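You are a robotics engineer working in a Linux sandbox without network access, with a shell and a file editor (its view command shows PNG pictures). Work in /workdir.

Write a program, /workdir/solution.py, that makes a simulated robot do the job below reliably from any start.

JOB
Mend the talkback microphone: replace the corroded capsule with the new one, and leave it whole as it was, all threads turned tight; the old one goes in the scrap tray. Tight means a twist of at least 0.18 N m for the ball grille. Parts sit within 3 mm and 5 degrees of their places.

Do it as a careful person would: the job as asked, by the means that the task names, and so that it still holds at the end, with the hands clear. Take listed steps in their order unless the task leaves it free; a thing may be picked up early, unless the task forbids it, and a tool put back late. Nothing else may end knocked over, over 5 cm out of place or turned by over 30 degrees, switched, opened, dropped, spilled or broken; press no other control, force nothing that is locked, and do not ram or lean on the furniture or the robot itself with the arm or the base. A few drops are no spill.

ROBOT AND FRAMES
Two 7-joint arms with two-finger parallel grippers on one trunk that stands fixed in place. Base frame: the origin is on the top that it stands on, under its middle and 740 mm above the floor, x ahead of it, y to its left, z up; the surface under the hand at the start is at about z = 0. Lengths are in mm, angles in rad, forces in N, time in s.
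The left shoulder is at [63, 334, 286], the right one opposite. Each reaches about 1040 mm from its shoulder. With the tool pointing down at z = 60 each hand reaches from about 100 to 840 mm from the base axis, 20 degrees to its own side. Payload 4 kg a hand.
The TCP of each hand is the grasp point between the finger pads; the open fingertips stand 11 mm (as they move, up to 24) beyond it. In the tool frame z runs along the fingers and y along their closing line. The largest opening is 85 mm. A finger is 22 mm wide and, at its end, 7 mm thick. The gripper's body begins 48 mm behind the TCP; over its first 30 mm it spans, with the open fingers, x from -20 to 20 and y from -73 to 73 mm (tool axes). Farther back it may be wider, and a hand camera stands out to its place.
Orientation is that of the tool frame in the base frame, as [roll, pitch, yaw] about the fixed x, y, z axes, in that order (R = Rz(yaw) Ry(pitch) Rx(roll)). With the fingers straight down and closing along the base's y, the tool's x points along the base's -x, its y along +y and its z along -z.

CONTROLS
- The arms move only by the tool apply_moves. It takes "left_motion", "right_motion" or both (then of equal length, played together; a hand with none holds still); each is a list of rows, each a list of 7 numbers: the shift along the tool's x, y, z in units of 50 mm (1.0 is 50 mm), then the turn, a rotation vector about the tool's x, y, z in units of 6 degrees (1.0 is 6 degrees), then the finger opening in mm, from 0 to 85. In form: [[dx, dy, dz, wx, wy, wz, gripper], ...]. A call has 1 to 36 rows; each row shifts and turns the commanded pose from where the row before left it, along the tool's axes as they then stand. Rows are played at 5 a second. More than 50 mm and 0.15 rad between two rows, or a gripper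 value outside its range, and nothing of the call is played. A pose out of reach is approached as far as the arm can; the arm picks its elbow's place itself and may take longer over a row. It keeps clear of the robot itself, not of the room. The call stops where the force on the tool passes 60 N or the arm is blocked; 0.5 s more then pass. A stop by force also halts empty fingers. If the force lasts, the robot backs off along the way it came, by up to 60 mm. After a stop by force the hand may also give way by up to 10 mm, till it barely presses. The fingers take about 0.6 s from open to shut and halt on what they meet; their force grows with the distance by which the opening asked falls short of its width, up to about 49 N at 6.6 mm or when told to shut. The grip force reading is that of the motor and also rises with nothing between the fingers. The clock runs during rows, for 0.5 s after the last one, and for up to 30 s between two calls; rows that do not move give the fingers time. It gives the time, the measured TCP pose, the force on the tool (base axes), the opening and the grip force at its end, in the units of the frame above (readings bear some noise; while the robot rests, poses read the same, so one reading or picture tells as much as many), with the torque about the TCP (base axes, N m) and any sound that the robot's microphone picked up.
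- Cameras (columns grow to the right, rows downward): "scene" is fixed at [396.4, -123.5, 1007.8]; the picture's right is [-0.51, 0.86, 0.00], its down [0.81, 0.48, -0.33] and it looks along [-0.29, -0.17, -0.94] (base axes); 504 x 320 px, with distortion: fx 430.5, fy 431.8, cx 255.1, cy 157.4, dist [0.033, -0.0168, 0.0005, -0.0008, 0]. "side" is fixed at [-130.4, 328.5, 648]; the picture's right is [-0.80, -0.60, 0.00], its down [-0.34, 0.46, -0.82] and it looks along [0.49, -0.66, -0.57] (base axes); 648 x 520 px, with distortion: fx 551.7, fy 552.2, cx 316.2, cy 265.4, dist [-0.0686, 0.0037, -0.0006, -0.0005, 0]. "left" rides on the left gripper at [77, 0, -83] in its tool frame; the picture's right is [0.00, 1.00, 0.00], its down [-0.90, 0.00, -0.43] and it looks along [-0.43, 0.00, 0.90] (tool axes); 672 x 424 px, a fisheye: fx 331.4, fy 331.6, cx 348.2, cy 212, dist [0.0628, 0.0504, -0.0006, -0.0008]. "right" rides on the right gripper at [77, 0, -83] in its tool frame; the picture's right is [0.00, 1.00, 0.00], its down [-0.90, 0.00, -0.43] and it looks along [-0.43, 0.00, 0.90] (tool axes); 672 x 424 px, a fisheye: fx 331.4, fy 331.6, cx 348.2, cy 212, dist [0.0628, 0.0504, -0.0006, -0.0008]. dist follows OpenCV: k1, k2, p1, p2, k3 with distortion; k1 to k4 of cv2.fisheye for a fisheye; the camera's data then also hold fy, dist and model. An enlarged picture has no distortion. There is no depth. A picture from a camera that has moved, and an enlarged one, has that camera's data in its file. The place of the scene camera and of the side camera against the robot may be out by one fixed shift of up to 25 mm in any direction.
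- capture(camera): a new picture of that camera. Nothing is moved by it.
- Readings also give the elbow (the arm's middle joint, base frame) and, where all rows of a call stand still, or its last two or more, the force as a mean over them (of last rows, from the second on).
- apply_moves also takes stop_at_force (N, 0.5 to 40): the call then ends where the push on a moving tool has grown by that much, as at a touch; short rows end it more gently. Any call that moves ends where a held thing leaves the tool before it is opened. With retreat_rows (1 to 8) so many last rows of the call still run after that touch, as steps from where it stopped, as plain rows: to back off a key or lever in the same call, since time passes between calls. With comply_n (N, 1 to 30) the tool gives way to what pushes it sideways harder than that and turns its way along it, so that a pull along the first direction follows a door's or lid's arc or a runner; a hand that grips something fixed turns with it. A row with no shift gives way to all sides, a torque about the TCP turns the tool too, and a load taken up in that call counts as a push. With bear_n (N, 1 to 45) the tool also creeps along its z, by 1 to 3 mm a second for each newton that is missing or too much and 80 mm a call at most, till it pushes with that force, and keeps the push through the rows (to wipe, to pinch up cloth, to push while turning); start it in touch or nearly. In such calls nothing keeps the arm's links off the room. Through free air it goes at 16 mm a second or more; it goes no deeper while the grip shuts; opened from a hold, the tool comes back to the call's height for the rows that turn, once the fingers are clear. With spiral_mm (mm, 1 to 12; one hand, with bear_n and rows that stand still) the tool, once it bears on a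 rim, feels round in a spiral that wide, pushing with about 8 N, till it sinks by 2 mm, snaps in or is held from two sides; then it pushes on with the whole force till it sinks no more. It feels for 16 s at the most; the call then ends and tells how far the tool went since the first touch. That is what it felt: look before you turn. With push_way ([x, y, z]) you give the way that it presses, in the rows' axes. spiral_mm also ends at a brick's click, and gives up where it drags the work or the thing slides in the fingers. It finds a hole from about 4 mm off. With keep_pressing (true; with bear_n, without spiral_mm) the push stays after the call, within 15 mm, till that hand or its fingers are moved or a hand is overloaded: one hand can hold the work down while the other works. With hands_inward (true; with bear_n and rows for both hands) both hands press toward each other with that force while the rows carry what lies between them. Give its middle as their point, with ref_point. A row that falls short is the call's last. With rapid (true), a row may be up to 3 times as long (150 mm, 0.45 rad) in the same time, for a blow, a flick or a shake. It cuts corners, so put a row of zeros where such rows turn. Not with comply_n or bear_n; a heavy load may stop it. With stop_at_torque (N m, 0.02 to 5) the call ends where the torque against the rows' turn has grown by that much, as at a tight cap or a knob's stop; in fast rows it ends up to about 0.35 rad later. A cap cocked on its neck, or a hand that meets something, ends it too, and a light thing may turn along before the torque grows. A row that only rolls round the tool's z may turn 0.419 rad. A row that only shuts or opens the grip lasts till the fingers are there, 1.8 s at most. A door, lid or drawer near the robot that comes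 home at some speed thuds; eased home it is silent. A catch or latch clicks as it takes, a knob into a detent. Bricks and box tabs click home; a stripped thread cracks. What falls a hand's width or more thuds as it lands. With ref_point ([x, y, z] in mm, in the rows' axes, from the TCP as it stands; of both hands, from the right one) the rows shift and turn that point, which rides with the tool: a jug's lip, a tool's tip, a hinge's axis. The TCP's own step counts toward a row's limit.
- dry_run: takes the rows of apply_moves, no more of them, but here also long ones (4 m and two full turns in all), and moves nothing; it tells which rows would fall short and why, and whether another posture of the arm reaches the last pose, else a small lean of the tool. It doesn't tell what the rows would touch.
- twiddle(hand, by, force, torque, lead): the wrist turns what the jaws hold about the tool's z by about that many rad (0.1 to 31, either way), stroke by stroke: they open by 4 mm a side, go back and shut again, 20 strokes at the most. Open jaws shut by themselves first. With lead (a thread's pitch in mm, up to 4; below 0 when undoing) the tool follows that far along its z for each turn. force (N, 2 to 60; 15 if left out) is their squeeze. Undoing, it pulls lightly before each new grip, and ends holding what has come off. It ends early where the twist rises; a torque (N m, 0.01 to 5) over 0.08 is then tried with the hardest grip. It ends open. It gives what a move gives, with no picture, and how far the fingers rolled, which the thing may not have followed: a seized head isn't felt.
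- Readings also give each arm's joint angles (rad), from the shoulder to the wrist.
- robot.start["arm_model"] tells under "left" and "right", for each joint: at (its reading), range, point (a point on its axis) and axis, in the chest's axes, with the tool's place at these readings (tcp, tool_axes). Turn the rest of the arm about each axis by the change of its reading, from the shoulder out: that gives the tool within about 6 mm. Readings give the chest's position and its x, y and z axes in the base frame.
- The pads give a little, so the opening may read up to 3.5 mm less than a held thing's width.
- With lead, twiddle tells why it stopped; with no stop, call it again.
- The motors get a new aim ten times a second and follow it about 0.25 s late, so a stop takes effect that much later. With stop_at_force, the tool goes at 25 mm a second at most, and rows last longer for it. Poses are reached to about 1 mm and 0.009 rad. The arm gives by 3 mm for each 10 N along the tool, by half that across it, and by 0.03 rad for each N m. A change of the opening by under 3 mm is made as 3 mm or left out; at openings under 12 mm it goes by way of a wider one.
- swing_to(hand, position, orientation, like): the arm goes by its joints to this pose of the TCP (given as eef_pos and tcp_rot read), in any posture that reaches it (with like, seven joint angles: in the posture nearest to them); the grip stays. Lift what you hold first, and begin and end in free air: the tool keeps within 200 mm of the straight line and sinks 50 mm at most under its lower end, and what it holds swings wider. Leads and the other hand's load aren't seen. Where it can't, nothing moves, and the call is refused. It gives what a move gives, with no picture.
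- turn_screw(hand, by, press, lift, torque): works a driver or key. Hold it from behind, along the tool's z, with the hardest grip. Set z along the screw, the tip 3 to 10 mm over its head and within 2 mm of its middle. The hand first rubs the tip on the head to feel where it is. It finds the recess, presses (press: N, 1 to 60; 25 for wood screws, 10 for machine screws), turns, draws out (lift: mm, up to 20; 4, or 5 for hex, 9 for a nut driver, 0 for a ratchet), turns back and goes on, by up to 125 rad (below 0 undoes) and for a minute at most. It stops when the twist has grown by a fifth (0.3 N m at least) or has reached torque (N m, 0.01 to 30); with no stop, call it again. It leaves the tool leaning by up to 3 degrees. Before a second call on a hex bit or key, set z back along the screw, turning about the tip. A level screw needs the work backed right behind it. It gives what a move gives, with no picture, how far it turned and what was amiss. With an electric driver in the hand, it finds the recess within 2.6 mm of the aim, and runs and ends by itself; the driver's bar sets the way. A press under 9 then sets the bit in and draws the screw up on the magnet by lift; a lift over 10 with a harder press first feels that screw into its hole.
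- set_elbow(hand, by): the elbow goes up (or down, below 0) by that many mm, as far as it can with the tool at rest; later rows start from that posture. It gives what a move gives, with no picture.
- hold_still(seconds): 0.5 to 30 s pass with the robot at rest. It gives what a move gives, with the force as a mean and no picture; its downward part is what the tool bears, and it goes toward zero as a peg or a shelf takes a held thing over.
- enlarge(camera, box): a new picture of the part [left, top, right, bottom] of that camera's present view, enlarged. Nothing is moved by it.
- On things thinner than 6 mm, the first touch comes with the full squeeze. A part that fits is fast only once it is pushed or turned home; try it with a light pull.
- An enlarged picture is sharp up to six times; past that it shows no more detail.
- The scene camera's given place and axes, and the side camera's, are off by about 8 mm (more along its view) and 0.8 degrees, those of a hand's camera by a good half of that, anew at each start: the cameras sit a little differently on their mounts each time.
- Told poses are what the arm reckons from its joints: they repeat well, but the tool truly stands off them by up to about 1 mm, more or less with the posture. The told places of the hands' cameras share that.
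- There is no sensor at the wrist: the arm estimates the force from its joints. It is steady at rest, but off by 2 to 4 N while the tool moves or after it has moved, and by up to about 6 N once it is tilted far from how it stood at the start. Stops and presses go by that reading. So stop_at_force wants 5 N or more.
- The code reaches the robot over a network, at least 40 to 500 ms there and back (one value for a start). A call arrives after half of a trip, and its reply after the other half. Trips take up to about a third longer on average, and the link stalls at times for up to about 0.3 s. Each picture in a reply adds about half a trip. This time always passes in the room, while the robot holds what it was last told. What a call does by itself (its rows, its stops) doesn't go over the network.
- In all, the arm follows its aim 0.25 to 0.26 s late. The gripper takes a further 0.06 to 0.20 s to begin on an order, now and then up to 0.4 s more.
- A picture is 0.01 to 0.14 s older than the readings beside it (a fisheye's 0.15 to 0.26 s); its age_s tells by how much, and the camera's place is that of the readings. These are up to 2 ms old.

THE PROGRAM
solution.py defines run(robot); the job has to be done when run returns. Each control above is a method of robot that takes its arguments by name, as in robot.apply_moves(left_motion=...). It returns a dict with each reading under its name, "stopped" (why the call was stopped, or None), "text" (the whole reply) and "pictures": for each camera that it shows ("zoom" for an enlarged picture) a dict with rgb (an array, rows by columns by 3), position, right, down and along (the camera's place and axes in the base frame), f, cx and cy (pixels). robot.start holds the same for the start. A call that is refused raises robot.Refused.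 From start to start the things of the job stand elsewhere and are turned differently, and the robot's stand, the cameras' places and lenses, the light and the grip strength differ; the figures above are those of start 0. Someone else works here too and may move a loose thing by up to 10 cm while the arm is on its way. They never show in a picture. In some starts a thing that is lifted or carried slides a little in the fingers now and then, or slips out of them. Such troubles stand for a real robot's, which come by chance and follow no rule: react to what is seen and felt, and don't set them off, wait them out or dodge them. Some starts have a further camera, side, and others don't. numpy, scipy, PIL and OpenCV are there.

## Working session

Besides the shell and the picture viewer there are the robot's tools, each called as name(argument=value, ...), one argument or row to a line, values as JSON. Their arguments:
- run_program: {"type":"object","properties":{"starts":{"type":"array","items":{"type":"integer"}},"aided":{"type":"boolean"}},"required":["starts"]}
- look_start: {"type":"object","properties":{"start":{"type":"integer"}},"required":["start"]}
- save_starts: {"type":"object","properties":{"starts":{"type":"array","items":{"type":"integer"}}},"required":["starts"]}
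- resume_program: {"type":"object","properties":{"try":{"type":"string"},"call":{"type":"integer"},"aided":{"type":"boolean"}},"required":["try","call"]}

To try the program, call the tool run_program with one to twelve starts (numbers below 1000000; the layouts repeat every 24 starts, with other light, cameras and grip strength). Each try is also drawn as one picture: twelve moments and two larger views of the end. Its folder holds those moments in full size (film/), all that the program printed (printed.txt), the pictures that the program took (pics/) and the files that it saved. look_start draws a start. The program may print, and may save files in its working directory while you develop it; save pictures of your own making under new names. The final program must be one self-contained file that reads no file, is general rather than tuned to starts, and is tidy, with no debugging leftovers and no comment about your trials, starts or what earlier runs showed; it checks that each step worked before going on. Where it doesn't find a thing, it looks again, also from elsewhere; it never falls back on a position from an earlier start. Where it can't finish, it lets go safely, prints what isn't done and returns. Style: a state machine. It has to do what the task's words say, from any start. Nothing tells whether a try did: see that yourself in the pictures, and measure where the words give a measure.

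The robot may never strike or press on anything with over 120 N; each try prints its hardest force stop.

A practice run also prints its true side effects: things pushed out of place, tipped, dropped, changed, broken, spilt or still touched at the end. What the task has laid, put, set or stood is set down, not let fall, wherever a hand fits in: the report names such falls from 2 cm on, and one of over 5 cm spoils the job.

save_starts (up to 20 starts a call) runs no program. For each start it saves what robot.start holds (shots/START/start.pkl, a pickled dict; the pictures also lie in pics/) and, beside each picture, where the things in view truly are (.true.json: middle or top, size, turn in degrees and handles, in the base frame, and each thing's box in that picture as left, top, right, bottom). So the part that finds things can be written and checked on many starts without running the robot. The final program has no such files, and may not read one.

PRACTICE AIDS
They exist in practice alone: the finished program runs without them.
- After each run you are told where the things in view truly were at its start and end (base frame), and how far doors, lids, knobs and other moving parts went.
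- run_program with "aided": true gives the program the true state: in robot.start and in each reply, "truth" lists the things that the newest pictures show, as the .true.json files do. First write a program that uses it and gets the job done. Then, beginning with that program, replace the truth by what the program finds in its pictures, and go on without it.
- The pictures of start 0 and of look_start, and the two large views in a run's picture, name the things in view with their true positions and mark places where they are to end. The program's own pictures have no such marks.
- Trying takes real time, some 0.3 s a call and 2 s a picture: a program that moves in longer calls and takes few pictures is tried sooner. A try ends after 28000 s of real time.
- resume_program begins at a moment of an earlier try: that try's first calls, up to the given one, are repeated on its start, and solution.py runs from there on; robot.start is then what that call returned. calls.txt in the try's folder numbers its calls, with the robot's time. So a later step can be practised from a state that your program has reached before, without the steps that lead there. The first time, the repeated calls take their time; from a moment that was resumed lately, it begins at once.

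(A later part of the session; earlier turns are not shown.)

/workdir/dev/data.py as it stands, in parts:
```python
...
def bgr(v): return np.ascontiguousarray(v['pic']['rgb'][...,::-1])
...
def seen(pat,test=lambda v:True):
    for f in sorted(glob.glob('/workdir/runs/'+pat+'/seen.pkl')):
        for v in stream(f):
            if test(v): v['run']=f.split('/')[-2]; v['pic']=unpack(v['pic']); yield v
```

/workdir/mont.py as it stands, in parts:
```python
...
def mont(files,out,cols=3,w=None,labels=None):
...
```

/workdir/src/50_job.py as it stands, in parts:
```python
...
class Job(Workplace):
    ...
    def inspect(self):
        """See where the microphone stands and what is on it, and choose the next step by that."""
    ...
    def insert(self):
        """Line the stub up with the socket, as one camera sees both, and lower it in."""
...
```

```bash
cd /workdir && sed -n 421,900p src/50_job.py; cat dev/spy.py dev/mk.sh; cat /tmp/cfg.py
```

```text
    def fetch_new(self):
        new = self.bench.new
        self.locate(new)
        ways = self.grasps_to_insert()
        if ways:
            self.pick_up(new, ways)
            return State.INSERT
        self.pick_up(new, self.any_grasps(new))
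        return State.PUT_ASIDE

    def insert(self):
        """Line the stub up with the socket, as one camera sees both, and lower it in."""
        arm, hold, mic = self.arm, self.arm.hold, self.bench.mic
        way = self.go(self.onto_mic(arm, hold, FACE_Z - CAPSULE_H / 2, 45))
        arm.settle(way.start, way.rot)
        x, _, z = face = hold.middle - CAPSULE_H / 2 * hold.axis
        guesses = grid(around(x, 12, 0.5), around(0, 1, 0.5), around(z, 12, 0.5),
                       [0], [math.atan2(hold.axis[2], hold.axis[0])])
        view = arm.zoom(arm.pos + arm.rot @ face, 55)
        face, score = fit([view], face_outline(arm.pos, arm.rot), guesses, 0.35,
                          [5, 1, 5, 0.001, 0.001])
        require(score > 0.35, "the capsule sits askew in the fingers")
        hold.middle = face[:3] + CAPSULE_H / 2 * hold.axis
        socket, score = fit([arm.zoom(mic + BOSS_Z * UP, 60)], socket_outline,
                            grid(*square(mic, 12, 1), [BOSS_Z]), 1.0, [5, 5, 0.01])
        require(score > 0.6, "the socket is not in sight")
        self.feel_in(socket - arm.rot @ (face[:3] + CAPSULE_H * hold.axis), STUB_H - 1)
        self.done.add(State.INSERT)
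        arm.sounds = ""
        arm.release()
        arm.glide(arm.pos - 45 * arm.rot[:, 2] + 5 * UP, step=10)
        arm.lift(40)
        self.bench.mic_top = hold.part.balls((FACE_Z - CAPSULE_H / 2) * UP, -UP)
        return State.INSPECT

    def press(self):
        """Press the new capsule home with the shut fingers, till it snaps or the push is ample."""
        arm = self.arm
        on_face = self.bench.mic + (FACE_Z + finger_reach(SHUT)) * UP
        arm.grip(SHUT)
        arm.creep(on_face + 12 * UP)
        arm.settle(on_face + 10 * UP)
        if not arm.touch_down(16) or abs(arm.pos[2] - on_face[2]) > 3:
            self.done.discard(State.INSERT)
            raise Trouble("the new capsule does not stand in the socket")
        require(any(arm.nudge(-1) > 50 or "snap" in arm.sounds for _ in range(30)),
                "the new capsule gives way")
        arm.withdraw()
        self.done.add(State.PRESS)
        return State.FETCH_GRILLE

    def fetch_grille(self):
        grille = self.bench.grille
        self.locate(grille)
        self.pick_up(grille, self.grasps(grille, range(-30, 31, 10)))
        return State.COVER if self.arm.hold.axis[2] > 0 else State.TURN_OVER

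    def turn_over(self):
        raise Trouble("not yet")

    def cover(self):
        """Set the grille over the new capsule, down onto its thread."""
        arm, bench, hold = self.arm, self.bench, self.arm.hold
        on_boss = BOSS_Z + BALL_ABOVE_FOOT
        way = self.go(self.onto_mic(arm, hold, on_boss, 60))
        arm.settle(way.start, way.rot)
        require(self.see_base([arm.zoom(bench.mic + BASE_H * UP, 155)]),
                "the microphone is no longer in its place")
        x, y, z = middle = arm.pos + arm.rot @ hold.middle
        guesses = grid(*square(middle, 3, 1.5), around(z - 4, 10, 1), [0], [-math.pi / 2])
        pose, score = fit([arm.zoom(middle, 85)], grille_outline, guesses, 2.0, [1, 1, 5, 1e-3, 1e-3])
        hold.middle = (pose[:3] - arm.pos) @ arm.rot
        self.feel_in(bench.mic + on_boss * UP - arm.rot @ hold.middle, 5)
        arm.release()
        arm.withdraw()
        bench.mic_top = bench.grille.balls((BALL_Z + THREAD_DEPTH) * UP, -UP)
        self.to_turn = THREAD_DEPTH / THREAD_PITCH * math.tau
        return State.INSPECT

    def tighten(self):
        """Screw the grille down, slowly near the end, until the twist stays high."""
        arm, running = self.arm, []
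        for _ in self.strokes(-2.4):
            arm.lift(-2, 1)
            while arm.wrist < 2.2:
                angle = 1.0 if self.to_turn > 3 else 0.15
                twist, self.to_turn = arm.screw(angle), self.to_turn - angle
                if len(running) < 3 or twist < np.median(running) + 0.2:
                    running.append(twist)
                elif np.mean([arm.screw(0.03) for _ in range(4)]) > np.median(running) + 0.3:
                    arm.grip(OPEN)
                    arm.withdraw()
                    self.done.add(State.TIGHTEN)
                    return State.INSPECT
            arm.lift(2, 1)

    def recover(self):
        """Let go of what is not carried, draw back, and begin again from what can be seen."""
        for arm in (self.arm, self.arm.other):
            if arm.hold is not None and not arm.holding():
                arm.hold = None
            if arm.hold is None and arm.opening == SHUT and arm.width > 5:
                arm.grip(min(arm.width + 18, OPEN))
            arm.withdraw()
        if self.arm.hold is not None:
            again = self.failed is not State.RECOVER and self.failures[self.failed] % 2
            carried = (State.SCRAP, State.INSERT, State.COVER)
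            return self.failed if again and self.failed in carried else State.PUT_ASIDE
        return State.INSPECT if all(arm.calibrated for arm in self.arms) else State.SURVEY

    def give_up(self):
        """Set down whatever is held, straight below the hand, and tell what is not done."""
        for arm in self.arms:
            with suppress(Trouble):
                if arm.holding():
                    arm.touch_down(arm.pos[2])
                    arm.release()
                    arm.lift(100)
        return self.finish()

    def finish(self):
        for arm in self.arms:
            with suppress(Trouble):
                if self.bench.leaflet is not None:
                    self.park(arm)
        missing = [text for state, text in self.GOALS.items() if state not in self.done]
        print("Not done: " + "; ".join(missing) if missing else "The microphone is mended.")


def run(robot):
    Job(robot).run()


# ================================================================ development only: logging
import pickle, sys, time, traceback
np.set_printoptions(precision=2, suppress=True, linewidth=250)
CONFIG = dict(resume=None, faults=[], stop=None, hook=None)
#CONFIG#
LOG = open('log.txt', 'w'); SEEN = open('seen.pkl', 'wb'); SNAP = open('snaps.pkl', 'wb')
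G = dict(t=0.0, n=0, state='', truth={}, job=None, pics=0, trail=[])


def say(*a):
    print(f"{G['t']:7.1f} #{G['n']}", *a, file=LOG, flush=True)


def pack(p):
    return dict(p, rgb=cv2.imencode('.png', p['rgb'])[1].tobytes())


def unpack(p):
    return dict(p, rgb=cv2.imdecode(np.frombuffer(p['rgb'], np.uint8), 1))


class Spy:
    def __init__(self, robot):
        self.real, self.start, self.Refused = robot, robot.start, robot.Refused
        self.note(robot.start)

    def note(self, r):
        for t in r.get('truth') or []:
            if 'centre' not in t or t['name'].endswith('plug'): continue
            old = G['truth'].get(t['name']); G['truth'][t['name']] = t
            if not old or np.abs(np.subtract(old['centre'], t['centre'])).max() > .9 or abs(old.get('tilt', 0) - t.get('tilt', 0)) > 1 or abs(old.get('yaw', 0) - t.get('yaw', 0)) > 1:
                if any(k in t['name'] for k in ('capsule', 'grille', 'micro', 'tray')):
                    say('      truth', t['name'], t['centre'], t.get('yaw'), t.get('tilt'))

    def __getattr__(self, name):
        def call(**k):
            job = G['job']; G['n'] += 1
            if G['n'] > CONFIG.get('cap', 1000): raise Halt
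            r = getattr(self.real, name)(**k); G['t'] = r.get('time_s', G['t'])
            hand = k.get('hand') or k.get('camera') or ('left' if 'left_motion' in k else 'right' if 'right_motion' in k else None)
            if name in ('apply_moves', 'swing_to'):
                rows = np.array(k.get(hand + '_motion', np.zeros((1, 7))))
                what = 'swing' if name == 'swing_to' else f"rows{len(rows)} {rows[:, :3].sum(0) * 50} {np.radians(rows[:, 5].sum() * 6):.2f} g{rows[-1, 6]:.0f}"
                say(' ', hand[0], what, '->', np.array(r[hand + '_eef_pos']), 'F', np.array(r.get(hand + '_mean force', r[hand + '_ft_force'])), 'Tz', r[hand + '_torque'][2], 'w', r[hand + '_gripper_width'],
                    *(['q', np.array(r[hand + '_joint angles']), 'like', np.abs(np.subtract(r[hand + '_joint angles'], k['like'])).max().round(2)] if name == 'swing_to' else ['q7', r[hand + '_joint angles'][6]]), r['stopped'] or '', r.get('heard') or '')
            self.note(r)
            if name in ('capture', 'enlarge') and hand in HANDS:
                p = r['pictures'].get('zoom') or r['pictures'][hand]; arm = job.arms[HANDS.index(hand)]; G['pics'] += 1; p['id'] = G['pics']
                pickle.dump(dict(id=G['pics'], n=G['n'], state=G['state'], by=sys._getframe(3).f_code.co_name, kind=name, hand=hand, pic=pack(p), pos=arm.pos, rot=arm.rot, mount=arm.mount, truth=dict(G['truth'])), SEEN); SEEN.flush()
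            return r
        return call


def logged_fit(views, outline, guesses, reach, spread, count=1, _fit=fit):
    t = time.process_time(); p, s = _fit(views, outline, guesses, reach, spread, count)
    say('    fit', sys._getframe(1).f_code.co_name, outline.__qualname__.split('.')[0], [v.picture.get('id') for v in views], p, f'score {s:.2f} cpu {time.process_time() - t:.1f}')
    return p, s


fit = logged_fit


def logged_go(self, ways, opening=None, alone=True, _go=Workplace.go):
    say('   go', sys._getframe(1).f_code.co_name, len(ways), [(w.arm.name[0], round(float(w.score), 1)) for w in ways[:3]])
    return _go(self, ways, opening, alone)


Workplace.go = logged_go
ARM_FIELDS = 'mount lean opening way_out parked calibrated sounds lens_pose'.split()


def snapshot(job):
    b = job.bench; parts = [b.grille, b.old, b.new]
    return dict(n=G['n'], state=G['state'], readings={k: v for k, v in job.arm.readings.items() if k != 'pictures'}, arm=job.arm.name,
                arms=[{**{f: getattr(a, f) for f in ARM_FIELDS}, 'lens': pack(a.lens), 'hold': a.hold and (parts.index(a.hold.part), a.hold.middle, a.hold.axis)} for a in job.arms],
                bench={f: getattr(b, f) for f in ('mic', 'tray', 'leaflet', 'mic_top')}, poses=[p.pose for p in parts], views=[(pack(v.picture), v.eye, v.axes) for v in b.views],
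                to_turn=job.to_turn, done=[s.name for s in job.done], failed=job.failed and job.failed.name, truth=G['truth'], pics=G['pics'])


def restore(robot, snap):
    robot.start = dict(snap['readings'], pictures={h: unpack(a['lens']) for h, a in zip(HANDS, snap['arms'])})
    job = Job(robot); b = job.bench; parts = [b.grille, b.old, b.new]
    for a, s in zip(job.arms, snap['arms']):
        for f in ARM_FIELDS: setattr(a, f, s[f])
        a.hold = s['hold'] and Hold(parts[s['hold'][0]], *s['hold'][1:])
    job.arm = job.arms[HANDS.index(snap['arm'])]; b.__dict__.update(snap['bench'])
    for p, pose in zip(parts, snap['poses']): p.pose = pose
    for p, eye, axes in snap['views']:
        v = View(unpack(p), np.zeros(6)); v.eye, v.axes = eye, axes; b.views.append(v)
    job.to_turn = snap.get('to_turn', 0); job.done = {State[s] for s in snap['done']}; job.failed = snap['failed'] and State[snap['failed']]
    G.update(n=snap['n'], truth=snap['truth'], pics=snap['pics'], t=snap['readings']['time_s'])
    return job


class Halt(BaseException):
    pass


def wrap(state):
    method = getattr(Job, state.name.lower())

    def logged(self):
        if G.get('jump'): return State[G.pop('jump')]
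        G['state'] = state.name; G['trail'].append(state.name.lower()); pickle.dump(snapshot(self), SNAP); SNAP.flush(); say('STATE', state.name, 'mic', self.bench.mic)
        if CONFIG['stop'] and CONFIG['stop'](self, state): raise Halt
        try:
            if CONFIG['hook']:
                out = CONFIG['hook'](self, state)
                if out: return out
            return method(self)
        except Trouble as e:
            say('TROUBLE', e); G['trail'][-1] += '!'; raise
    setattr(Job, state.name.lower(), logged)


for _state in State: wrap(_state)


def run(robot):
    robot = Spy(robot)
    if CONFIG['resume']:
        folder, n = CONFIG['resume']; f = open(f'/workdir/runs/{folder}/snaps.pkl', 'rb')
        while (snap := pickle.load(f))['n'] != n: pass
        job = restore(robot, snap); G['jump'] = snap['state']
    else:
        job = Job(robot)
    G['job'] = job
    try:
        job.run()
    except Halt:
        pass
    except Exception:
        say(traceback.format_exc()); print(traceback.format_exc()[-600:])
    say('END'); print(' '.join(s for s in G['trail'] if s != 'inspect'))
#!/bin/bash
# dev build: mk.sh [config file]
cd /workdir; python - "$1" <<'P'
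import sys,glob
src=''.join(open(f).read() for f in sorted(glob.glob('src/*.py')))
spy=open('dev/spy.py').read().replace('#CONFIG#',open(sys.argv[1]).read() if sys.argv[1] else '')
open('solution.py','w').write(src+spy); compile(src+spy,'s','exec')
P
def hook(self, state):
    arm, g = self.arm, self.bench.grille
    spot = np.array([170., 130, 0])
    for height, tilt in ((120, 0), (60, 0), (200, 0), (70, 0.6), (90, 0)):
        rot = turn(UP, YAWS) @ DOWN @ turn(np.eye(3)[1], tilt); pos = at_height(spot, 36 + height)
        self.go(self.ways([self.arm], pos, pos, rot)); self.arm.release(); g.pose = None
        self.arm.call('hold_still', seconds=6); self.arm.call('capture', camera='scene'); self.arm.look()
        t = G['truth']['ball grille']; say('DROP', height, tilt, t); c = np.array(t['centre'])
        for a in self.lookouts(c, 250):
            self.bench.update([a.look()]); a.zoom(c, 125)
        t = G['truth']['ball grille']; c = np.array(t['centre']); g.put(at_height(c, 27), -UP)
        way = self.go(self.grasps(g, (0,)), 80); self.arm.zoom(c, 97); self.arm.creep(way.pos + 2 * UP); self.arm.zoom(c, 97)
        self.arm.grip(0); self.arm.take(g); self.arm.withdraw(); self.arm.zoom(self.arm.pos, 97)
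    raise Halt
CONFIG.update(resume=('018_start5', 125), hook=hook)
```

resume_program(
  try="018_start5",
  call=125,
  aided=true,
)

```text
start 5: the program ran to its end; ended at 246 s after 25 calls; force stops 0; side effects: none; picture: runs/019_start5/film.png
truly, at the start (base frame, mm): new capsule middle [320.0, 524.0, 12.0], turned -112.0 degrees; ball grille middle [255.0, 250.0, 156.0], turned -90.0 degrees; scrap top [233.0, 59.0, 4.0], turned -84.0 degrees; microphone leaflet middle [419.0, 222.0, 143.0], turned -93.0 degrees; blue patch plug middle [380.0, -136.0, 7.0], turned 2.0 degrees; scrap tray middle [233.0, 59.0, 13.0], turned -84.0 degrees; maple block middle [660.0, -40.0, 135.0], turned 90.0 degrees; blue patch plug middle [340.0, -136.0, 7.0], turned 2.0 degrees; purple patch plug middle [420.0, -136.0, 7.0], turned 2.0 degrees; yellow patch plug middle [300.0, -136.0, 7.0], turned 2.0 degrees; purple patch plug middle [460.0, -136.0, 7.0], turned 2.0 degrees; yellow patch plug middle [260.0, -136.0, 7.0], turned 2.0 degrees; green patch plug middle [340.0, 635.0, 7.0], turned -178.0 degrees; green patch plug middle [380.0, 635.0, 7.0], turned -178.0 degrees; red patch plug middle [300.0, 635.0, 7.0], turned -178.0 degrees; capsule board middle [236.0, 447.0, 7.0], turned -90.0 degrees
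truly, at the end (base frame, mm): new capsule middle [320.0, 524.0, 12.0], turned -112.0 degrees; ball grille middle [131.0, 372.0, 25.0], turned 83.0 degrees; corroded capsule middle [255.0, 250.0, 146.0], turned -90.0 degrees; scrap top [234.0, 58.0, 4.0], turned -84.0 degrees; scrap tray middle [234.0, 58.0, 13.0], turned -84.0 degrees; talkback microphone middle [255.0, 250.0, 68.0], turned -90.0 degrees; microphone leaflet middle [419.0, 222.0, 143.0], turned -93.0 degrees; yellow patch plug middle [260.0, -136.0, 7.0], turned 2.0 degrees; yellow patch plug middle [300.0, -136.0, 7.0], turned 2.0 degrees; blue patch plug middle [340.0, -136.0, 7.0], turned 2.0 degrees; capsule board middle [236.0, 447.0, 7.0], turned -90.0 degrees; blue patch plug middle [380.0, -136.0, 7.0], turned 2.0 degrees; purple patch plug middle [420.0, -136.0, 7.0], turned 2.0 degrees; purple patch plug middle [460.0, -136.0, 7.0], turned 2.0 degrees; guitar neck middle [565.0, 300.0, 133.0], turned 90.0 degrees; yellow patch lead middle [280.0, -259.0, 3.0]
truly, parts that move: fret press ram slides from 0 (shut) to 25 (open) mm: 0 at the start, 0 to 0 on the way, 0 at the end
PUT_ASIDE: no free way leads there
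ine 1690, in run
    job.run()
    ~~~~~~~^^
  File "solution.py", line 1187, in run
    state = getattr(self, state.name.lower())()
  File "solution.py", line 1669, in logged
    out = CONFIG['hook'](self, state)
  File "solution.py", line 1556, in hook
    self.go(self.ways([self.arm], pos, pos, rot)); self.arm.release(); g.pose = None
                                                   ~~~~~~~~~~~~~~~~^^
  File "solution.py", line 912, in release
    hold.part.put(self.pos + self.rot @ hold.middle, self.rot @ hold.axis)
    ^^^^^^^^^
AttributeError: 'NoneType' object has no attribute 'part'

put_aside! recover
```

```bash
cd /workdir && cut -c1-220 runs/019_start5/log.txt | head -70; cat dev/data.py
```

```text
    0.0 #0       truth new capsule [320.0, 524.0, 12.0] -112.0 90
    0.0 #0       truth ball grille [255.0, 251.0, 228.0] 26.0 0
    0.0 #0       truth talkback microphone [255.0, 250.0, 68.0] -90.0 0
    0.0 #0       truth microphone leaflet [419.0, 222.0, 143.0] -93.0 0
    0.0 #0       truth scrap tray [233.0, 59.0, 13.0] -84.0 0
    0.0 #0       truth capsule board [236.0, 447.0, 7.0] -90.0 0
  202.3 #125 STATE PUT_ASIDE mic [255.13 251.39   0.  ]
  202.3 #125    go hook 527 [('r', 1.7), ('r', 1.7), ('r', 1.7)]
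  203.9 #126   r swing -> [228.5 249.6 235.6] F [ 1.7  1.4 -1.1] Tz -0.3 w 50.8 q [ 0.89  1.02 -1.25  0.95  0.97  1.65  2.67] like 0.05  
  203.9 #126       truth ball grille [229.0, 249.0, 229.0] 28.0 2
  206.6 #127   r swing -> [170.1 130.1 155.8] F [-0.2  2.2  0.2] Tz -0.16 w 50.8 q [ 0.94  0.63 -0.62  1.63  0.41  1.02  2.5 ] like 0.03  
  206.6 #127       truth ball grille [170.0, 130.0, 150.0] 13.0 0
  207.8 #128   r rows2 [0. 0. 0.] 0.00 g75 -> [170.  130.2 155.8] F [-0.33  2.25  0.63] Tz -0.16 w 75.6 q7 2.496  
  207.8 #128       truth ball grille [-64.0, 295.0, 27.0] -72.0 79
  207.8 #128       truth scrap tray [234.0, 58.0, 13.0] -84.0 0
  214.3 #129       truth ball grille [128.0, 374.0, 26.0] 100.0 96
  214.3 #130       truth corroded capsule [255.0, 250.0, 146.0] -90.0 0
  215.6 #132 DROP 120 0 {'name': 'ball grille', 'centre': [128.0, 374.0, 26.0], 'size': [53.0, 53.0, 56.0], 'yaw': 99.0, 'tilt': 96, 'foot_top_z': [-10.0, 63.0]}
  215.6 #132    go lookouts 922 [('r', 3.4), ('r', 3.4), ('r', 3.6)]
  217.2 #133   r rows2 [0. 0. 0.] 0.00 g85 -> [170.  130.2 155.7] F [-0.32  2.23  0.77] Tz -0.14 w 85.2 q7 2.496  
  219.7 #134   r swing -> [233.6 255.8 214.7] F [-0.6  0.5  0.7] Tz -0.15 w 85.2 q [ 1.08  0.83 -0.53  0.98  0.44  1.4   2.44] like 0.02  
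  219.7 #134       truth ball grille [131.0, 372.0, 25.0] 83.0 90
  221.7 #135   r swing -> [191.5 310.6 249.2] F [2.2 0.6 0.9] Tz -0.25 w 85.2 q [ 1.26  0.97 -0.44  0.54  0.36  1.67  2.44] like 0.05  
  222.7 #137     fit <genexpr> tray_outline [23] [234.4   59.37  -1.46] score 0.53 cpu 0.3
  224.3 #139    go lookouts 908 [('r', 2.3), ('r', 2.3), ('r', 2.3)]
  227.4 #140   r swing -> [258.1 250.9 245.1] F [-1.2 -0.1  1.5] Tz -0.22 w 85.2 q [ 1.16  0.94 -0.39  0.62  0.36  1.73  1.95] like 0.02  
  230.5 #141   r swing -> [242.8 260.9 255.5] F [-0.2  1.4  1.7] Tz -0.16 w 85.2 q [ 1.2   0.93 -0.36  0.6   0.34  1.73  1.12] like 0.02  
  233.7 #142   r swing -> [226.7 269.9 265.3] F [1.4 0.4 1.3] Tz -0.16 w 85.2 q [ 1.24  0.91 -0.32  0.59  0.3   1.72  0.3 ] like 0.04  
  236.9 #143   r swing -> [210.4 279.3 275.7] F [-0.2 -0.9 -0.3] Tz -0.12 w 85.2 q [ 1.28  0.9  -0.29  0.57  0.28  1.73 -0.53] like 0.05  
  238.2 #144   r swing -> [191.7 310.8 249.8] F [ 2.3 -0.6  1.6] Tz -0.15 w 85.2 q [ 1.28  0.96 -0.35  0.54  0.29  1.67 -0.68] like 0.04  
  239.3 #146     fit <genexpr> tray_outline [25] [248.17  63.26  -1.51] score 0.61 cpu 0.3
  240.8 #148    go hook 0 []
  240.8 #148 TROUBLE no free way leads there
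  240.8 #148 STATE RECOVER mic [255.13 251.39   0.  ]
  240.8 #148    go hook 527 [('r', 1.5), ('r', 1.5), ('r', 1.5)]
  242.9 #149   r swing -> [210.5 283.  238.1] F [-0.2  0.4  0.1] Tz -0.17 w 85.2 q [ 1.26  0.87 -0.25  0.76  0.22  1.53 -0.62] like 0.01  
  245.9 #150   r swing -> [170.1 129.7 156.3] F [0.6 1.6 0.1] Tz -0.28 w 85.2 q [ 1.32  0.54 -0.02  1.65  0.02  0.96 -0.56] like 0.02  
  245.9 #150 Traceback (most recent call last):
  File "solution.py", line 1690, in run
    job.run()
    ~~~~~~~^^
  File "solution.py", line 1187, in run
    state = getattr(self, state.name.lower())()
  File "solution.py", line 1669, in logged
    out = CONFIG['hook'](self, state)
  File "solution.py", line 1556, in hook
    self.go(self.ways([self.arm], pos, pos, rot)); self.arm.release(); g.pose = None
                                                   ~~~~~~~~~~~~~~~~^^
  File "solution.py", line 912, in release
    hold.part.put(self.pos + self.rot @ hold.middle, self.rot @ hold.axis)
    ^^^^^^^^^
AttributeError: 'NoneType' object has no attribute 'part'

  245.9 #150 END
import pickle,glob,sys,cv2,numpy as np
sys.path.insert(0,'/workdir'); from mont import mont
np.set_printoptions(precision=2,suppress=True,linewidth=200)
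def runs(pat='runs/01[47]*'):
    for f in sorted(glob.glob('/workdir/'+pat+'/views.pkl')):
        yield f.split('/')[-2], pickle.load(open(f,'rb'))
def tagged(tags,pat='runs/01[47]*'):
    for n,V in runs(pat):
        for i,v in enumerate(V):
            if v['tag'] in tags: yield f"{n.split('start')[1]}:{i}",v
def bgr(v): return np.ascontiguousarray(v['pic']['rgb'][...,::-1])
def lib(*parts):
    import types; m=types.ModuleType('S'); sys.modules['S']=m
    exec(compile(''.join(open(f).read() for p in parts for f in glob.glob(f'/workdir/src/{p}*')),'S','exec'),m.__dict__); return m
def draw(S,view,outline,p,col=(0,255,0),im=None):
    im=np.ascontiguousarray(view.picture['rgb'][...,::-1]) if im is None else im
    P=S.trace(view,outline,np.array(p,float)[None])[0][0]; u,w=view.project(P)
    for a,b in zip(u,w):
        if abs(a)<3000 and abs(b)<3000: cv2.circle(im,(int(a*16),int(b*16)),24,col,-1,cv2.LINE_AA,4)
    return im
def stream(f):
    f=open(f,'rb')
    while True:
        try: yield pickle.load(f)
        except EOFError: return
def unpack(p): return dict(p,rgb=cv2.imdecode(np.frombuffer(p['rgb'],np.uint8),1))
def seen(pat,test=lambda v:True):
    for f in sorted(glob.glob('/workdir/runs/'+pat+'/seen.pkl')):
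        for v in stream(f):
            if test(v): v['run']=f.split('/')[-2]; v['pic']=unpack(v['pic']); yield v
```

```bash
cd /workdir && for d in runs/017*; do echo == $d; ls $d | tr '\n' ' '; echo; grep -n -i -E "thud|lost|slip|left the|leaves" $d/printed.txt $d/calls.txt $d/log.txt 2>/dev/null | cut -c1-230 | head -8; done
```

```text
== runs/017_start13
calls.txt film film.png pics printed.txt solution.py views.pkl 
== runs/017_start24
calls.txt film film.png pics printed.txt solution.py views.pkl 
runs/017_start24/printed.txt:103: 424.3 do 9.21 [0.1  0.08 0.13 0.03 0.04] [ 0.2 -0.3 -0.7] ([179.0, -283.0, 28.0], 68.0, 167) ([255.0, -250.0, 68.0], -90.0, 0) thud, thud
== runs/017_start25
calls.txt film film.png pics printed.txt solution.py views.pkl 
== runs/017_start26
calls.txt film film.png pics printed.txt solution.py views.pkl 
== runs/017_start28
calls.txt film film.png pics printed.txt solution.py views.pkl 
runs/017_start28/printed.txt:50:TROUBLE the left arm was stopped on its way: stopped (left hand): the held thing left the tool; the commanded pose is now the measured one
== runs/017_start30
calls.txt film film.png pics printed.txt solution.py views.pkl 
runs/017_start30/printed.txt:77: 322.8 IN HAND new capsule insert wide [-1079.44  -739.23     4.38] 92.0 90 w 0.0 thud, thud, thud
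runs/017_start30/printed.txt:78: 330.9 LOST {'name': 'new capsule', 'centre': [-362.0, -530.0, -728.0], 'size': [23.0, 23.0, 33.0], 'yaw': 92.0, 'tilt': 90, 'foot_top_z': [-741.0, -716.0]}
runs/017_start30/printed.txt:79:TROUBLE lost
== runs/017_start34
calls.txt film film.png pics printed.txt solution.py views.pkl 
runs/017_start34/printed.txt:95: 432.1 do 17.141000000000005 [-0.09  0.01 -0.04 -0.03 -0.18 -0.06 -0.09 -0.03 -0.07 -0.13] [-2.2 -0.2  1.4] ([208.0, 118.0, 28.0], 70.0, 167) ([205.0, 200.0, 68.0], -90.0, 0) thud, thud
== runs/017_start35
calls.txt film film.png pics printed.txt solution.py views.pkl 
```

```bash
cd /workdir && cat > /tmp/a.py <<'E'
import sys; sys.path.insert(0,'dev')
from data import *
V=list(seen('019_start5'))
ims=[bgr(v) for v in V]
print([(v['id'],v['kind'],v['pic']['rgb'].shape) for v in V])
import inspect; print(inspect.getsource(mont))
E
python /tmp/a.py
```

```text
[(22, 'capture', (424, 672, 3)), (23, 'capture', (424, 672, 3)), (24, 'enlarge', (672, 672, 3)), (25, 'capture', (424, 672, 3)), (26, 'enlarge', (672, 672, 3))]
def mont(files,out,cols=3,w=None,labels=None):
    ims=[cv2.imread(f) if isinstance(f,str) else f for f in files]
    w=w or max(i.shape[1] for i in ims)
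    ims=[cv2.resize(i,(w,int(i.shape[0]*w/i.shape[1])),interpolation=cv2.INTER_AREA if i.shape[1]>w else cv2.INTER_CUBIC) for i in ims]
    h=max(i.shape[0] for i in ims)
    rows=(len(ims)+cols-1)//cols
    M=np.zeros((rows*h,cols*w,3),np.uint8)
    for k,i in enumerate(ims):
        lab=labels[k] if labels else (files[k][-32:] if isinstance(files[k],str) else str(k))
        cv2.putText(i,lab,(3,14),0,0.45,(0,0,0),3);cv2.putText(i,lab,(3,14),0,0.45,(0,255,255),1)
        M[k//cols*h:k//cols*h+i.shape[0],k%cols*w:k%cols*w+w]=i
    cv2.imwrite(out,M)
```

```bash
cd /workdir && sed -n 88,108p runs/017_start24/printed.txt | cut -c1-220; echo ....; sed -n 80,100p runs/017_start34/printed.txt | cut -c1-220; echo ....; sed -n 44,56p runs/017_start28/printed.txt | cut -c1-220; echo ....; sed -n 70,80p runs/017_start30/printed.txt | cut -c1-220; tail -n 3 runs/017_start{13,25,26,35}/printed.txt | cut -c1-200
```

```text
 362.0 {'name': 'new capsule', 'centre': [256.0, -249.0, 147.0], 'size': [23.0, 23.0, 33.0], 'yaw': 75.0, 'tilt': 90, 'foot_top_z': [131.0, 163.0]}
 371.6 over grille score 2.16 index 2 left p [ 120.2 -219.8  150.2] F [ 0.6 -0.3  0.2] w 85.2 q [ 1.46  0.71  0.01  1.34 -0.01  1.09 -1.97] 
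 373.7 sink 60 ([120.0, -220.0, 28.0], -31.0, 0)
 374.8 sink 30 ([120.0, -220.0, 28.0], -31.0, 0)
 376.7 down left p [ 119.7 -220.2   35.1] F [-0.6 -0.5  0.9] w 85.2 q [ 1.47  0.87  0.01  1.44 -0.02  0.83 -1.97] (None, None)
 379.4 grip 52.4
 381.2    moved ball grille [120.0, -220.0, 28.0] -> [120.0, -220.0, 112.0] -31.0 1
 381.2 IN HAND ball grille grille held 3 [ 0.35 -0.17 13.5 ] -31.0 1 w 52.4 
 389.3 grille over mic score 1.20 index 3 left p [ 255.4 -249.8  224.4] F [-0.4  0.5 -0.5] w 50.8 q [ 1.25  0.8   0.02  0.92 -0.01  1.43 -2.02] 
 389.3    moved ball grille [120.0, -220.0, 112.0] -> [256.0, -249.0, 212.0] -29.0 0
 389.3 IN HAND ball grille closing [ 0.99 -0.12 12.4 ] -29.0 0 w 50.8 
 389.3 {'name': 'ball grille', 'centre': [256.0, -249.0, 212.0], 'size': [53.0, 53.0, 56.0], 'yaw': -29.0, 'tilt': 0, 'foot_top_z': [184.0, 240.0]} {'name': 'talkback microphone', 'centre': [255.0, -250.0, 68.0], 'size':
 396.1 touch True
 396.1 on thread left p [ 254.5 -249.7  194.3] F [0.2 0.5 1.2] w 50.8 q [ 1.45  0.84  0.49  1.   -0.36  1.38 -2.4 ] 
 405.8 do 4.996 [0.18 0.26 0.01 0.15 0.09] [0.4 0.  3.3] ([255.0, -249.0, 182.0], 78.0, 2) ([255.0, -250.0, 68.0], -90.0, 0) 
 424.3 do 9.21 [0.1  0.08 0.13 0.03 0.04] [ 0.2 -0.3 -0.7] ([179.0, -283.0, 28.0], 68.0, 167) ([255.0, -250.0, 68.0], -90.0, 0) thud, thud
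 444.0 do 13.449000000000002 [0.1  0.05 0.15 0.04 0.12] [0.3 0.3 0.2] ([179.0, -283.0, 28.0], 68.0, 167) ([255.0, -250.0, 68.0], -90.0, 0) 
 466.8 do 17.72300000000001 [ 0.05 -0.04  0.01  0.    0.09  0.02  0.03  0.11  0.01 -0.04  0.2 ] [ 0.2 -1.3 -0.3] ([179.0, -283.0, 28.0], 68.0, 167) ([255.0, -250.0, 68.0], -90.0, 0) 
 493.2 do 21.883000000000035 [ 0.15  0.04  0.16 -0.18  0.07  0.13  0.15  0.14  0.14 -0.02  0.15  0.08  0.1  -0.06  0.07  0.11] [ 0.3 -1.5  0.4] ([179.0, -283.0, 28.0], 68.0, 167) ([255.0, -250.0, 68.0], -90.0, 0) 
 518.6 probe 24.94300000000005 0.24 [ 0.17  0.08 -0.02 -0.05] ([179.0, -283.0, 28.0], 68.0, 167) ([255.0, -250.0, 68.0], -90.0, 0)
 523.7 do 26.12400000000006 [ 0.09  0.04 -0.06  0.   -0.04  0.27  0.07  0.17  0.12 -0.17  0.32  0.06  0.01 -0.05 -0.06  0.02] [-0.5 -0.6 -0.3] ([179.0, -283.0, 28.0], 68.0, 167) ([255.0, -250.0, 68.0], -90.0, 0) 
....
 345.8 sink 60 ([301.0, -81.0, 28.0], -15.0, 0)
 346.8 sink 30 ([301.0, -81.0, 28.0], -15.0, 0)
 348.8 down right p [300.9 -80.8  35.3] F [-1.7  2.   2. ] w 85.1 q [ 0.79  0.58 -0.    2.19  0.    0.37  1.56] (None, None)
 351.2 grip 52.4
 353.0    moved ball grille [301.0, -81.0, 28.0] -> [301.0, -80.0, 118.0] -15.0 0
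 353.0 IN HAND ball grille grille held 3 [0.27 0.26 7.5 ] -15.0 0 w 52.4 
 359.2 grille over mic score 1.36 index 11 right p [204.9 200.6 224.9] F [-0.7  0.9  0.1] w 52.4 q [ 1.29  0.63 -0.02  1.23  0.01  1.28  1.57] 
 359.2    moved ball grille [301.0, -80.0, 118.0] -> [204.0, 200.0, 217.0] 15.0 0
 359.2 IN HAND ball grille closing [ 0.72 -0.81  7.9 ] 15.0 0 w 52.4 
 359.2 {'name': 'ball grille', 'centre': [204.0, 200.0, 217.0], 'size': [53.0, 53.0, 56.0], 'yaw': 15.0, 'tilt': 0, 'foot_top_z': [189.0, 246.0]} {'name': 'talkback microphone', 'centre': [205.0, 200.0, 68.0], 'size': [1
 366.4 touch True
 366.4 on thread right p [204.3 199.6 189. ] F [-1.7  1.8  2.6] w 52.4 q [ 0.9   0.8  -0.81  1.28  0.57  1.29  2.2 ] 
 375.4 do 4.7940000000000005 [-0.15 -0.18 -0.16 -0.21 -0.09] [-2.  -1.   3.5] ([205.0, 199.0, 182.0], 160.0, 1) ([205.0, 200.0, 68.0], -90.0, 0) 
 393.1 do 8.897 [-0.24 -0.11  0.   -0.04 -0.08] [-3.7  0.2  7.2] ([204.0, 201.0, 180.0], -76.0, 5) ([205.0, 200.0, 68.0], -90.0, 0) 
 410.7 do 13.061 [-0.22 -0.08  0.   -0.02 -0.21] [-3.1  2.9  6.1] ([203.0, 200.0, 178.0], 48.0, 20) ([205.0, 200.0, 68.0], -90.0, 0) 
 432.1 do 17.141000000000005 [-0.09  0.01 -0.04 -0.03 -0.18 -0.06 -0.09 -0.03 -0.07 -0.13] [-2.2 -0.2  1.4] ([208.0, 118.0, 28.0], 70.0, 167) ([205.0, 200.0, 68.0], -90.0, 0) thud, thud
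 457.9 do 21.18100000000003 [-0.21 -0.27 -0.12 -0.19 -0.1  -0.15 -0.18 -0.12 -0.03 -0.14 -0.18 -0.16 -0.06 -0.19 -0.01 -0.14] [-3.5 -1.2 -0.4] ([208.0, 118.0, 28.0], 70.0, 167) ([205.0, 200.0, 68.0], -90.0, 0) 
 484.2 do 25.284000000000056 [-0.15 -0.03 -0.24 -0.21 -0.2  -0.19 -0.33 -0.17 -0.12  0.01 -0.18 -0.15 -0.14 -0.2  -0.03 -0.15] [-1.6 -1.   1.5] ([208.0, 118.0, 28.0], 70.0, 167) ([205.0, 200.0, 68.0], -90.0, 0) 
 510.2 do 29.42000000000008 [-0.15 -0.09 -0.01 -0.21 -0.13 -0.03 -0.09 -0.06 -0.08 -0.15 -0.16 -0.09 -0.19 -0.1  -0.15 -0.04] [-3.   1.9  3.1] ([208.0, 118.0, 28.0], 70.0, 167) ([205.0, 200.0, 68.0], -90.0, 0) 
 515.0    moved new capsule [204.0, 199.0, 147.0] -> [-8.0, 246.0, 12.0] 72.0 90
 515.0    moved ball grille [204.0, 200.0, 217.0] -> [208.0, 118.0, 28.0] 70.0 167
....
 204.4 down left p [330.4 374.3  30.7] F [-0.2 -0.3  4.4] w 40.5 q [-1.53  1.06 -0.82  2.46  0.23  0.08  1.4 ] (None, None)
 204.4    moved microphone leaflet [428.0, 215.0, 143.0] -> [428.0, 215.0, 144.0] -92.0 0
 206.2 grip 34.4
 206.2 gripped left p [330.3 374.3  30.8] F [ 0.2 -0.3  5.4] w 34.4 q [-1.53  1.06 -0.82  2.46  0.23  0.08  1.4 ] 
 208.1    moved new capsule [335.0, 365.0, 12.0] -> [308.0, 403.0, 84.0] 139.0 91
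 208.1 {'name': 'new capsule', 'centre': [308.0, 403.0, 84.0], 'size': [23.0, 23.0, 33.0], 'yaw': 139.0, 'tilt': 91, 'foot_top_z': [67.0, 100.0]} [ 7.45  0.25 31.94] [-0.76 -0.   -0.64]
TROUBLE the left arm was stopped on its way: stopped (left hand): the held thing left the tool; the commanded pose is now the measured one
....
 290.9 direct [np.float64(2.4), np.float64(2.5), np.float64(2.5)]
 298.0 over new score 2.39 index 10 right p [-360.3 -581.1   88.9] F [-0.1 -1.2  0.6] w 84.8 q [-2.36  0.9   0.02  1.32  0.38  1.31  0.67] 
 303.1 down right p [-361.6 -545.2   28.1] F [ 0.6 -2.   1.2] w 40.8 q [-2.39  0.96  0.05  1.44  0.4   1.12  0.65] (None, None)
 304.7 grip 0.0
 304.7 gripped right p [-361.4 -545.5   28. ] F [ 0.  -1.5  0.2] w 0.0 q [-2.38  0.96  0.05  1.44  0.4   1.12  0.64] 
 306.5 {'name': 'new capsule', 'centre': [-362.0, -530.0, -728.0], 'size': [23.0, 23.0, 33.0], 'yaw': 92.0, 'tilt': 90, 'foot_top_z': [-741.0, -716.0]} [ 9.15 -0.02 13.76] [-0.86 -0.    0.5 ]
 322.8 over socket score 2.78 index 7 right p [208.4 183.9 208.3] F [ 1.5 -1.4  1. ] w 0.0 q [ 0.14  0.84 -1.08  2.18  0.64 -0.22  0.39] 
 322.8 IN HAND new capsule insert wide [-1079.44  -739.23     4.38] 92.0 90 w 0.0 thud, thud, thud
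 330.9 LOST {'name': 'new capsule', 'centre': [-362.0, -530.0, -728.0], 'size': [23.0, 23.0, 33.0], 'yaw': 92.0, 'tilt': 90, 'foot_top_z': [-741.0, -716.0]}
TROUBLE lost
==> runs/017_start13/printed.txt <==
 160.2    moved corroded capsule [255.0, 250.0, 146.0] -> [255.0, 250.0, 152.0] -90.0 0
 160.2    moved talkback microphone [255.0, 250.0, 68.0] -> [255.0, 249.0, 75.0] -90.0 0
 160.2 {'name': 'talkback microphone', 'centre': [255.0, 249.0, 75.0], 'size': [120.0, 120.0, 136.0], 'yaw': -90.0, 'tilt': 0, 'foot_top_z': [6.0, 143.0]} {'name': 'corroded capsule', 'centre': [255.0

==> runs/017_start25/printed.txt <==
 355.1    moved talkback microphone [255.0, 250.0, 68.0] -> [256.0, 253.0, 68.0] -142.0 0
 355.1 {'name': 'ball grille', 'centre': [256.0, 253.0, 156.0], 'size': [53.0, 53.0, 56.0], 'yaw': -1.0, 'tilt': 0, 'foot_top_z': [128.0, 184.0]} {'name': 'talkback microphone', 'centre': [256.0, 253.
 364.3 parked right p [ 130.9 -680.1  429.7] F [ 0.9 -0.3 -0.3] w 84.8 q [-0.36  0.18  1.26  1.38 -0.17  1.71 -0.24] 

==> runs/017_start26/printed.txt <==
 372.3 down right p [119.9 198.4  33.9] F [-1.2  1.7  1.8] w 84.7 q [ 1.18  0.9  -0.49  1.51  0.51  0.85  2.34] (None, None)
 372.3    moved ball grille [120.0, 199.0, 28.0] -> [103.0, 252.0, 28.0] -19.0 0
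TROUBLE no way: over grille

==> runs/017_start35/printed.txt <==
 243.4    moved new capsule [319.0, 366.0, 12.0] -> [310.0, 343.0, 96.0] -16.0 90
 243.4 {'name': 'new capsule', 'centre': [310.0, 343.0, 96.0], 'size': [23.0, 23.0, 33.0], 'yaw': -16.0, 'tilt': 90, 'foot_top_z': [84.0, 107.0]} [ 9.02  0.14 21.61] [-0.94 -0.   -0.34]
TROUBLE no way: relay
```

```bash
cd /workdir && cat > /tmp/a.py <<'E'
import sys; sys.path.insert(0,'dev')
from data import *
V=list(seen('019_start5'))
mont([bgr(v) for v in V[1:]],'v/a.png',2,w=560)
E
python /tmp/a.py
```

```text
(no output)
```

View /workdir/v/a.png

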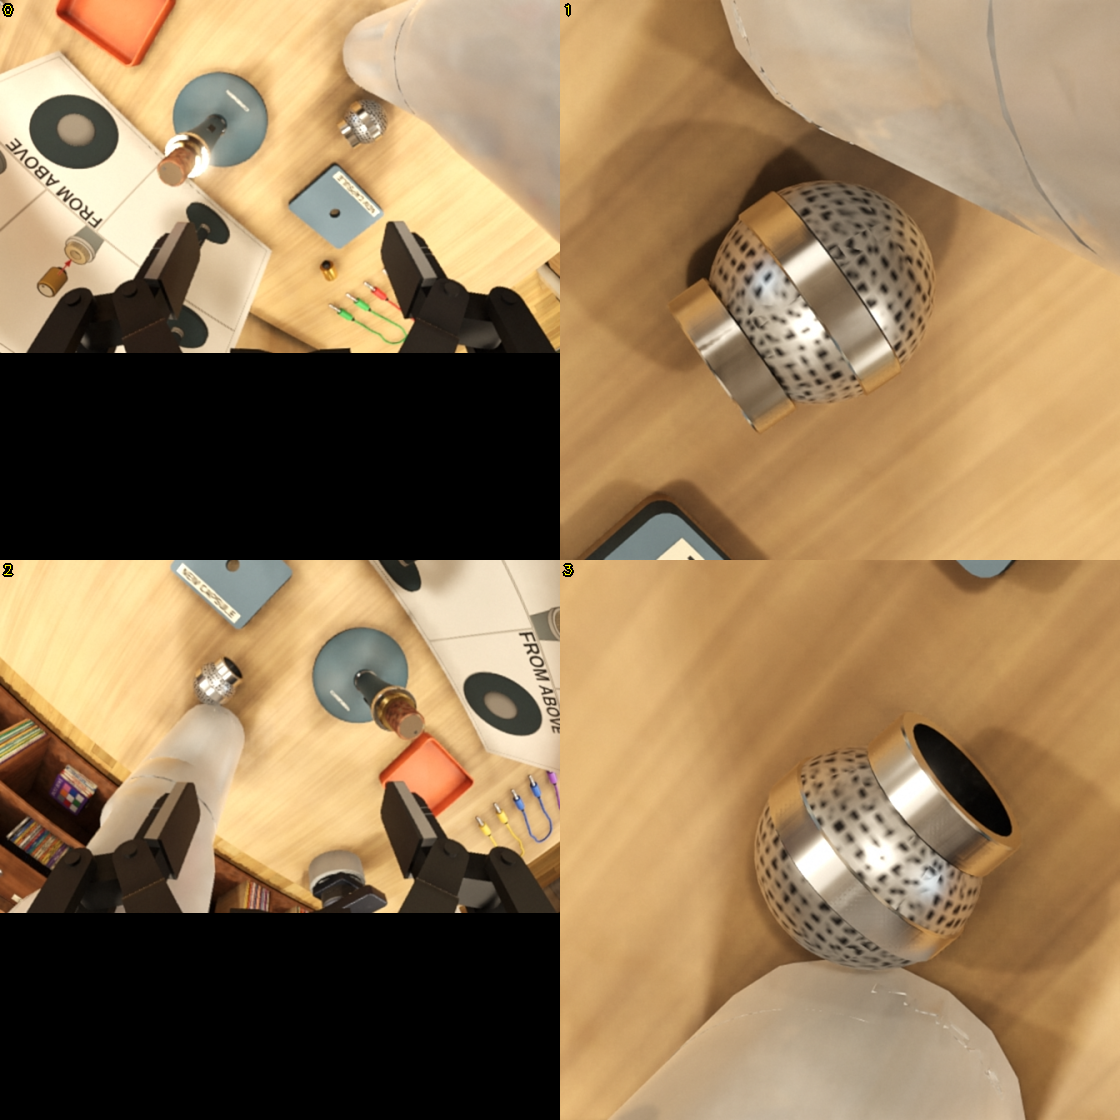

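```bash
cd /workdir && dev/mk.sh ""
```

```text
(no output)
```

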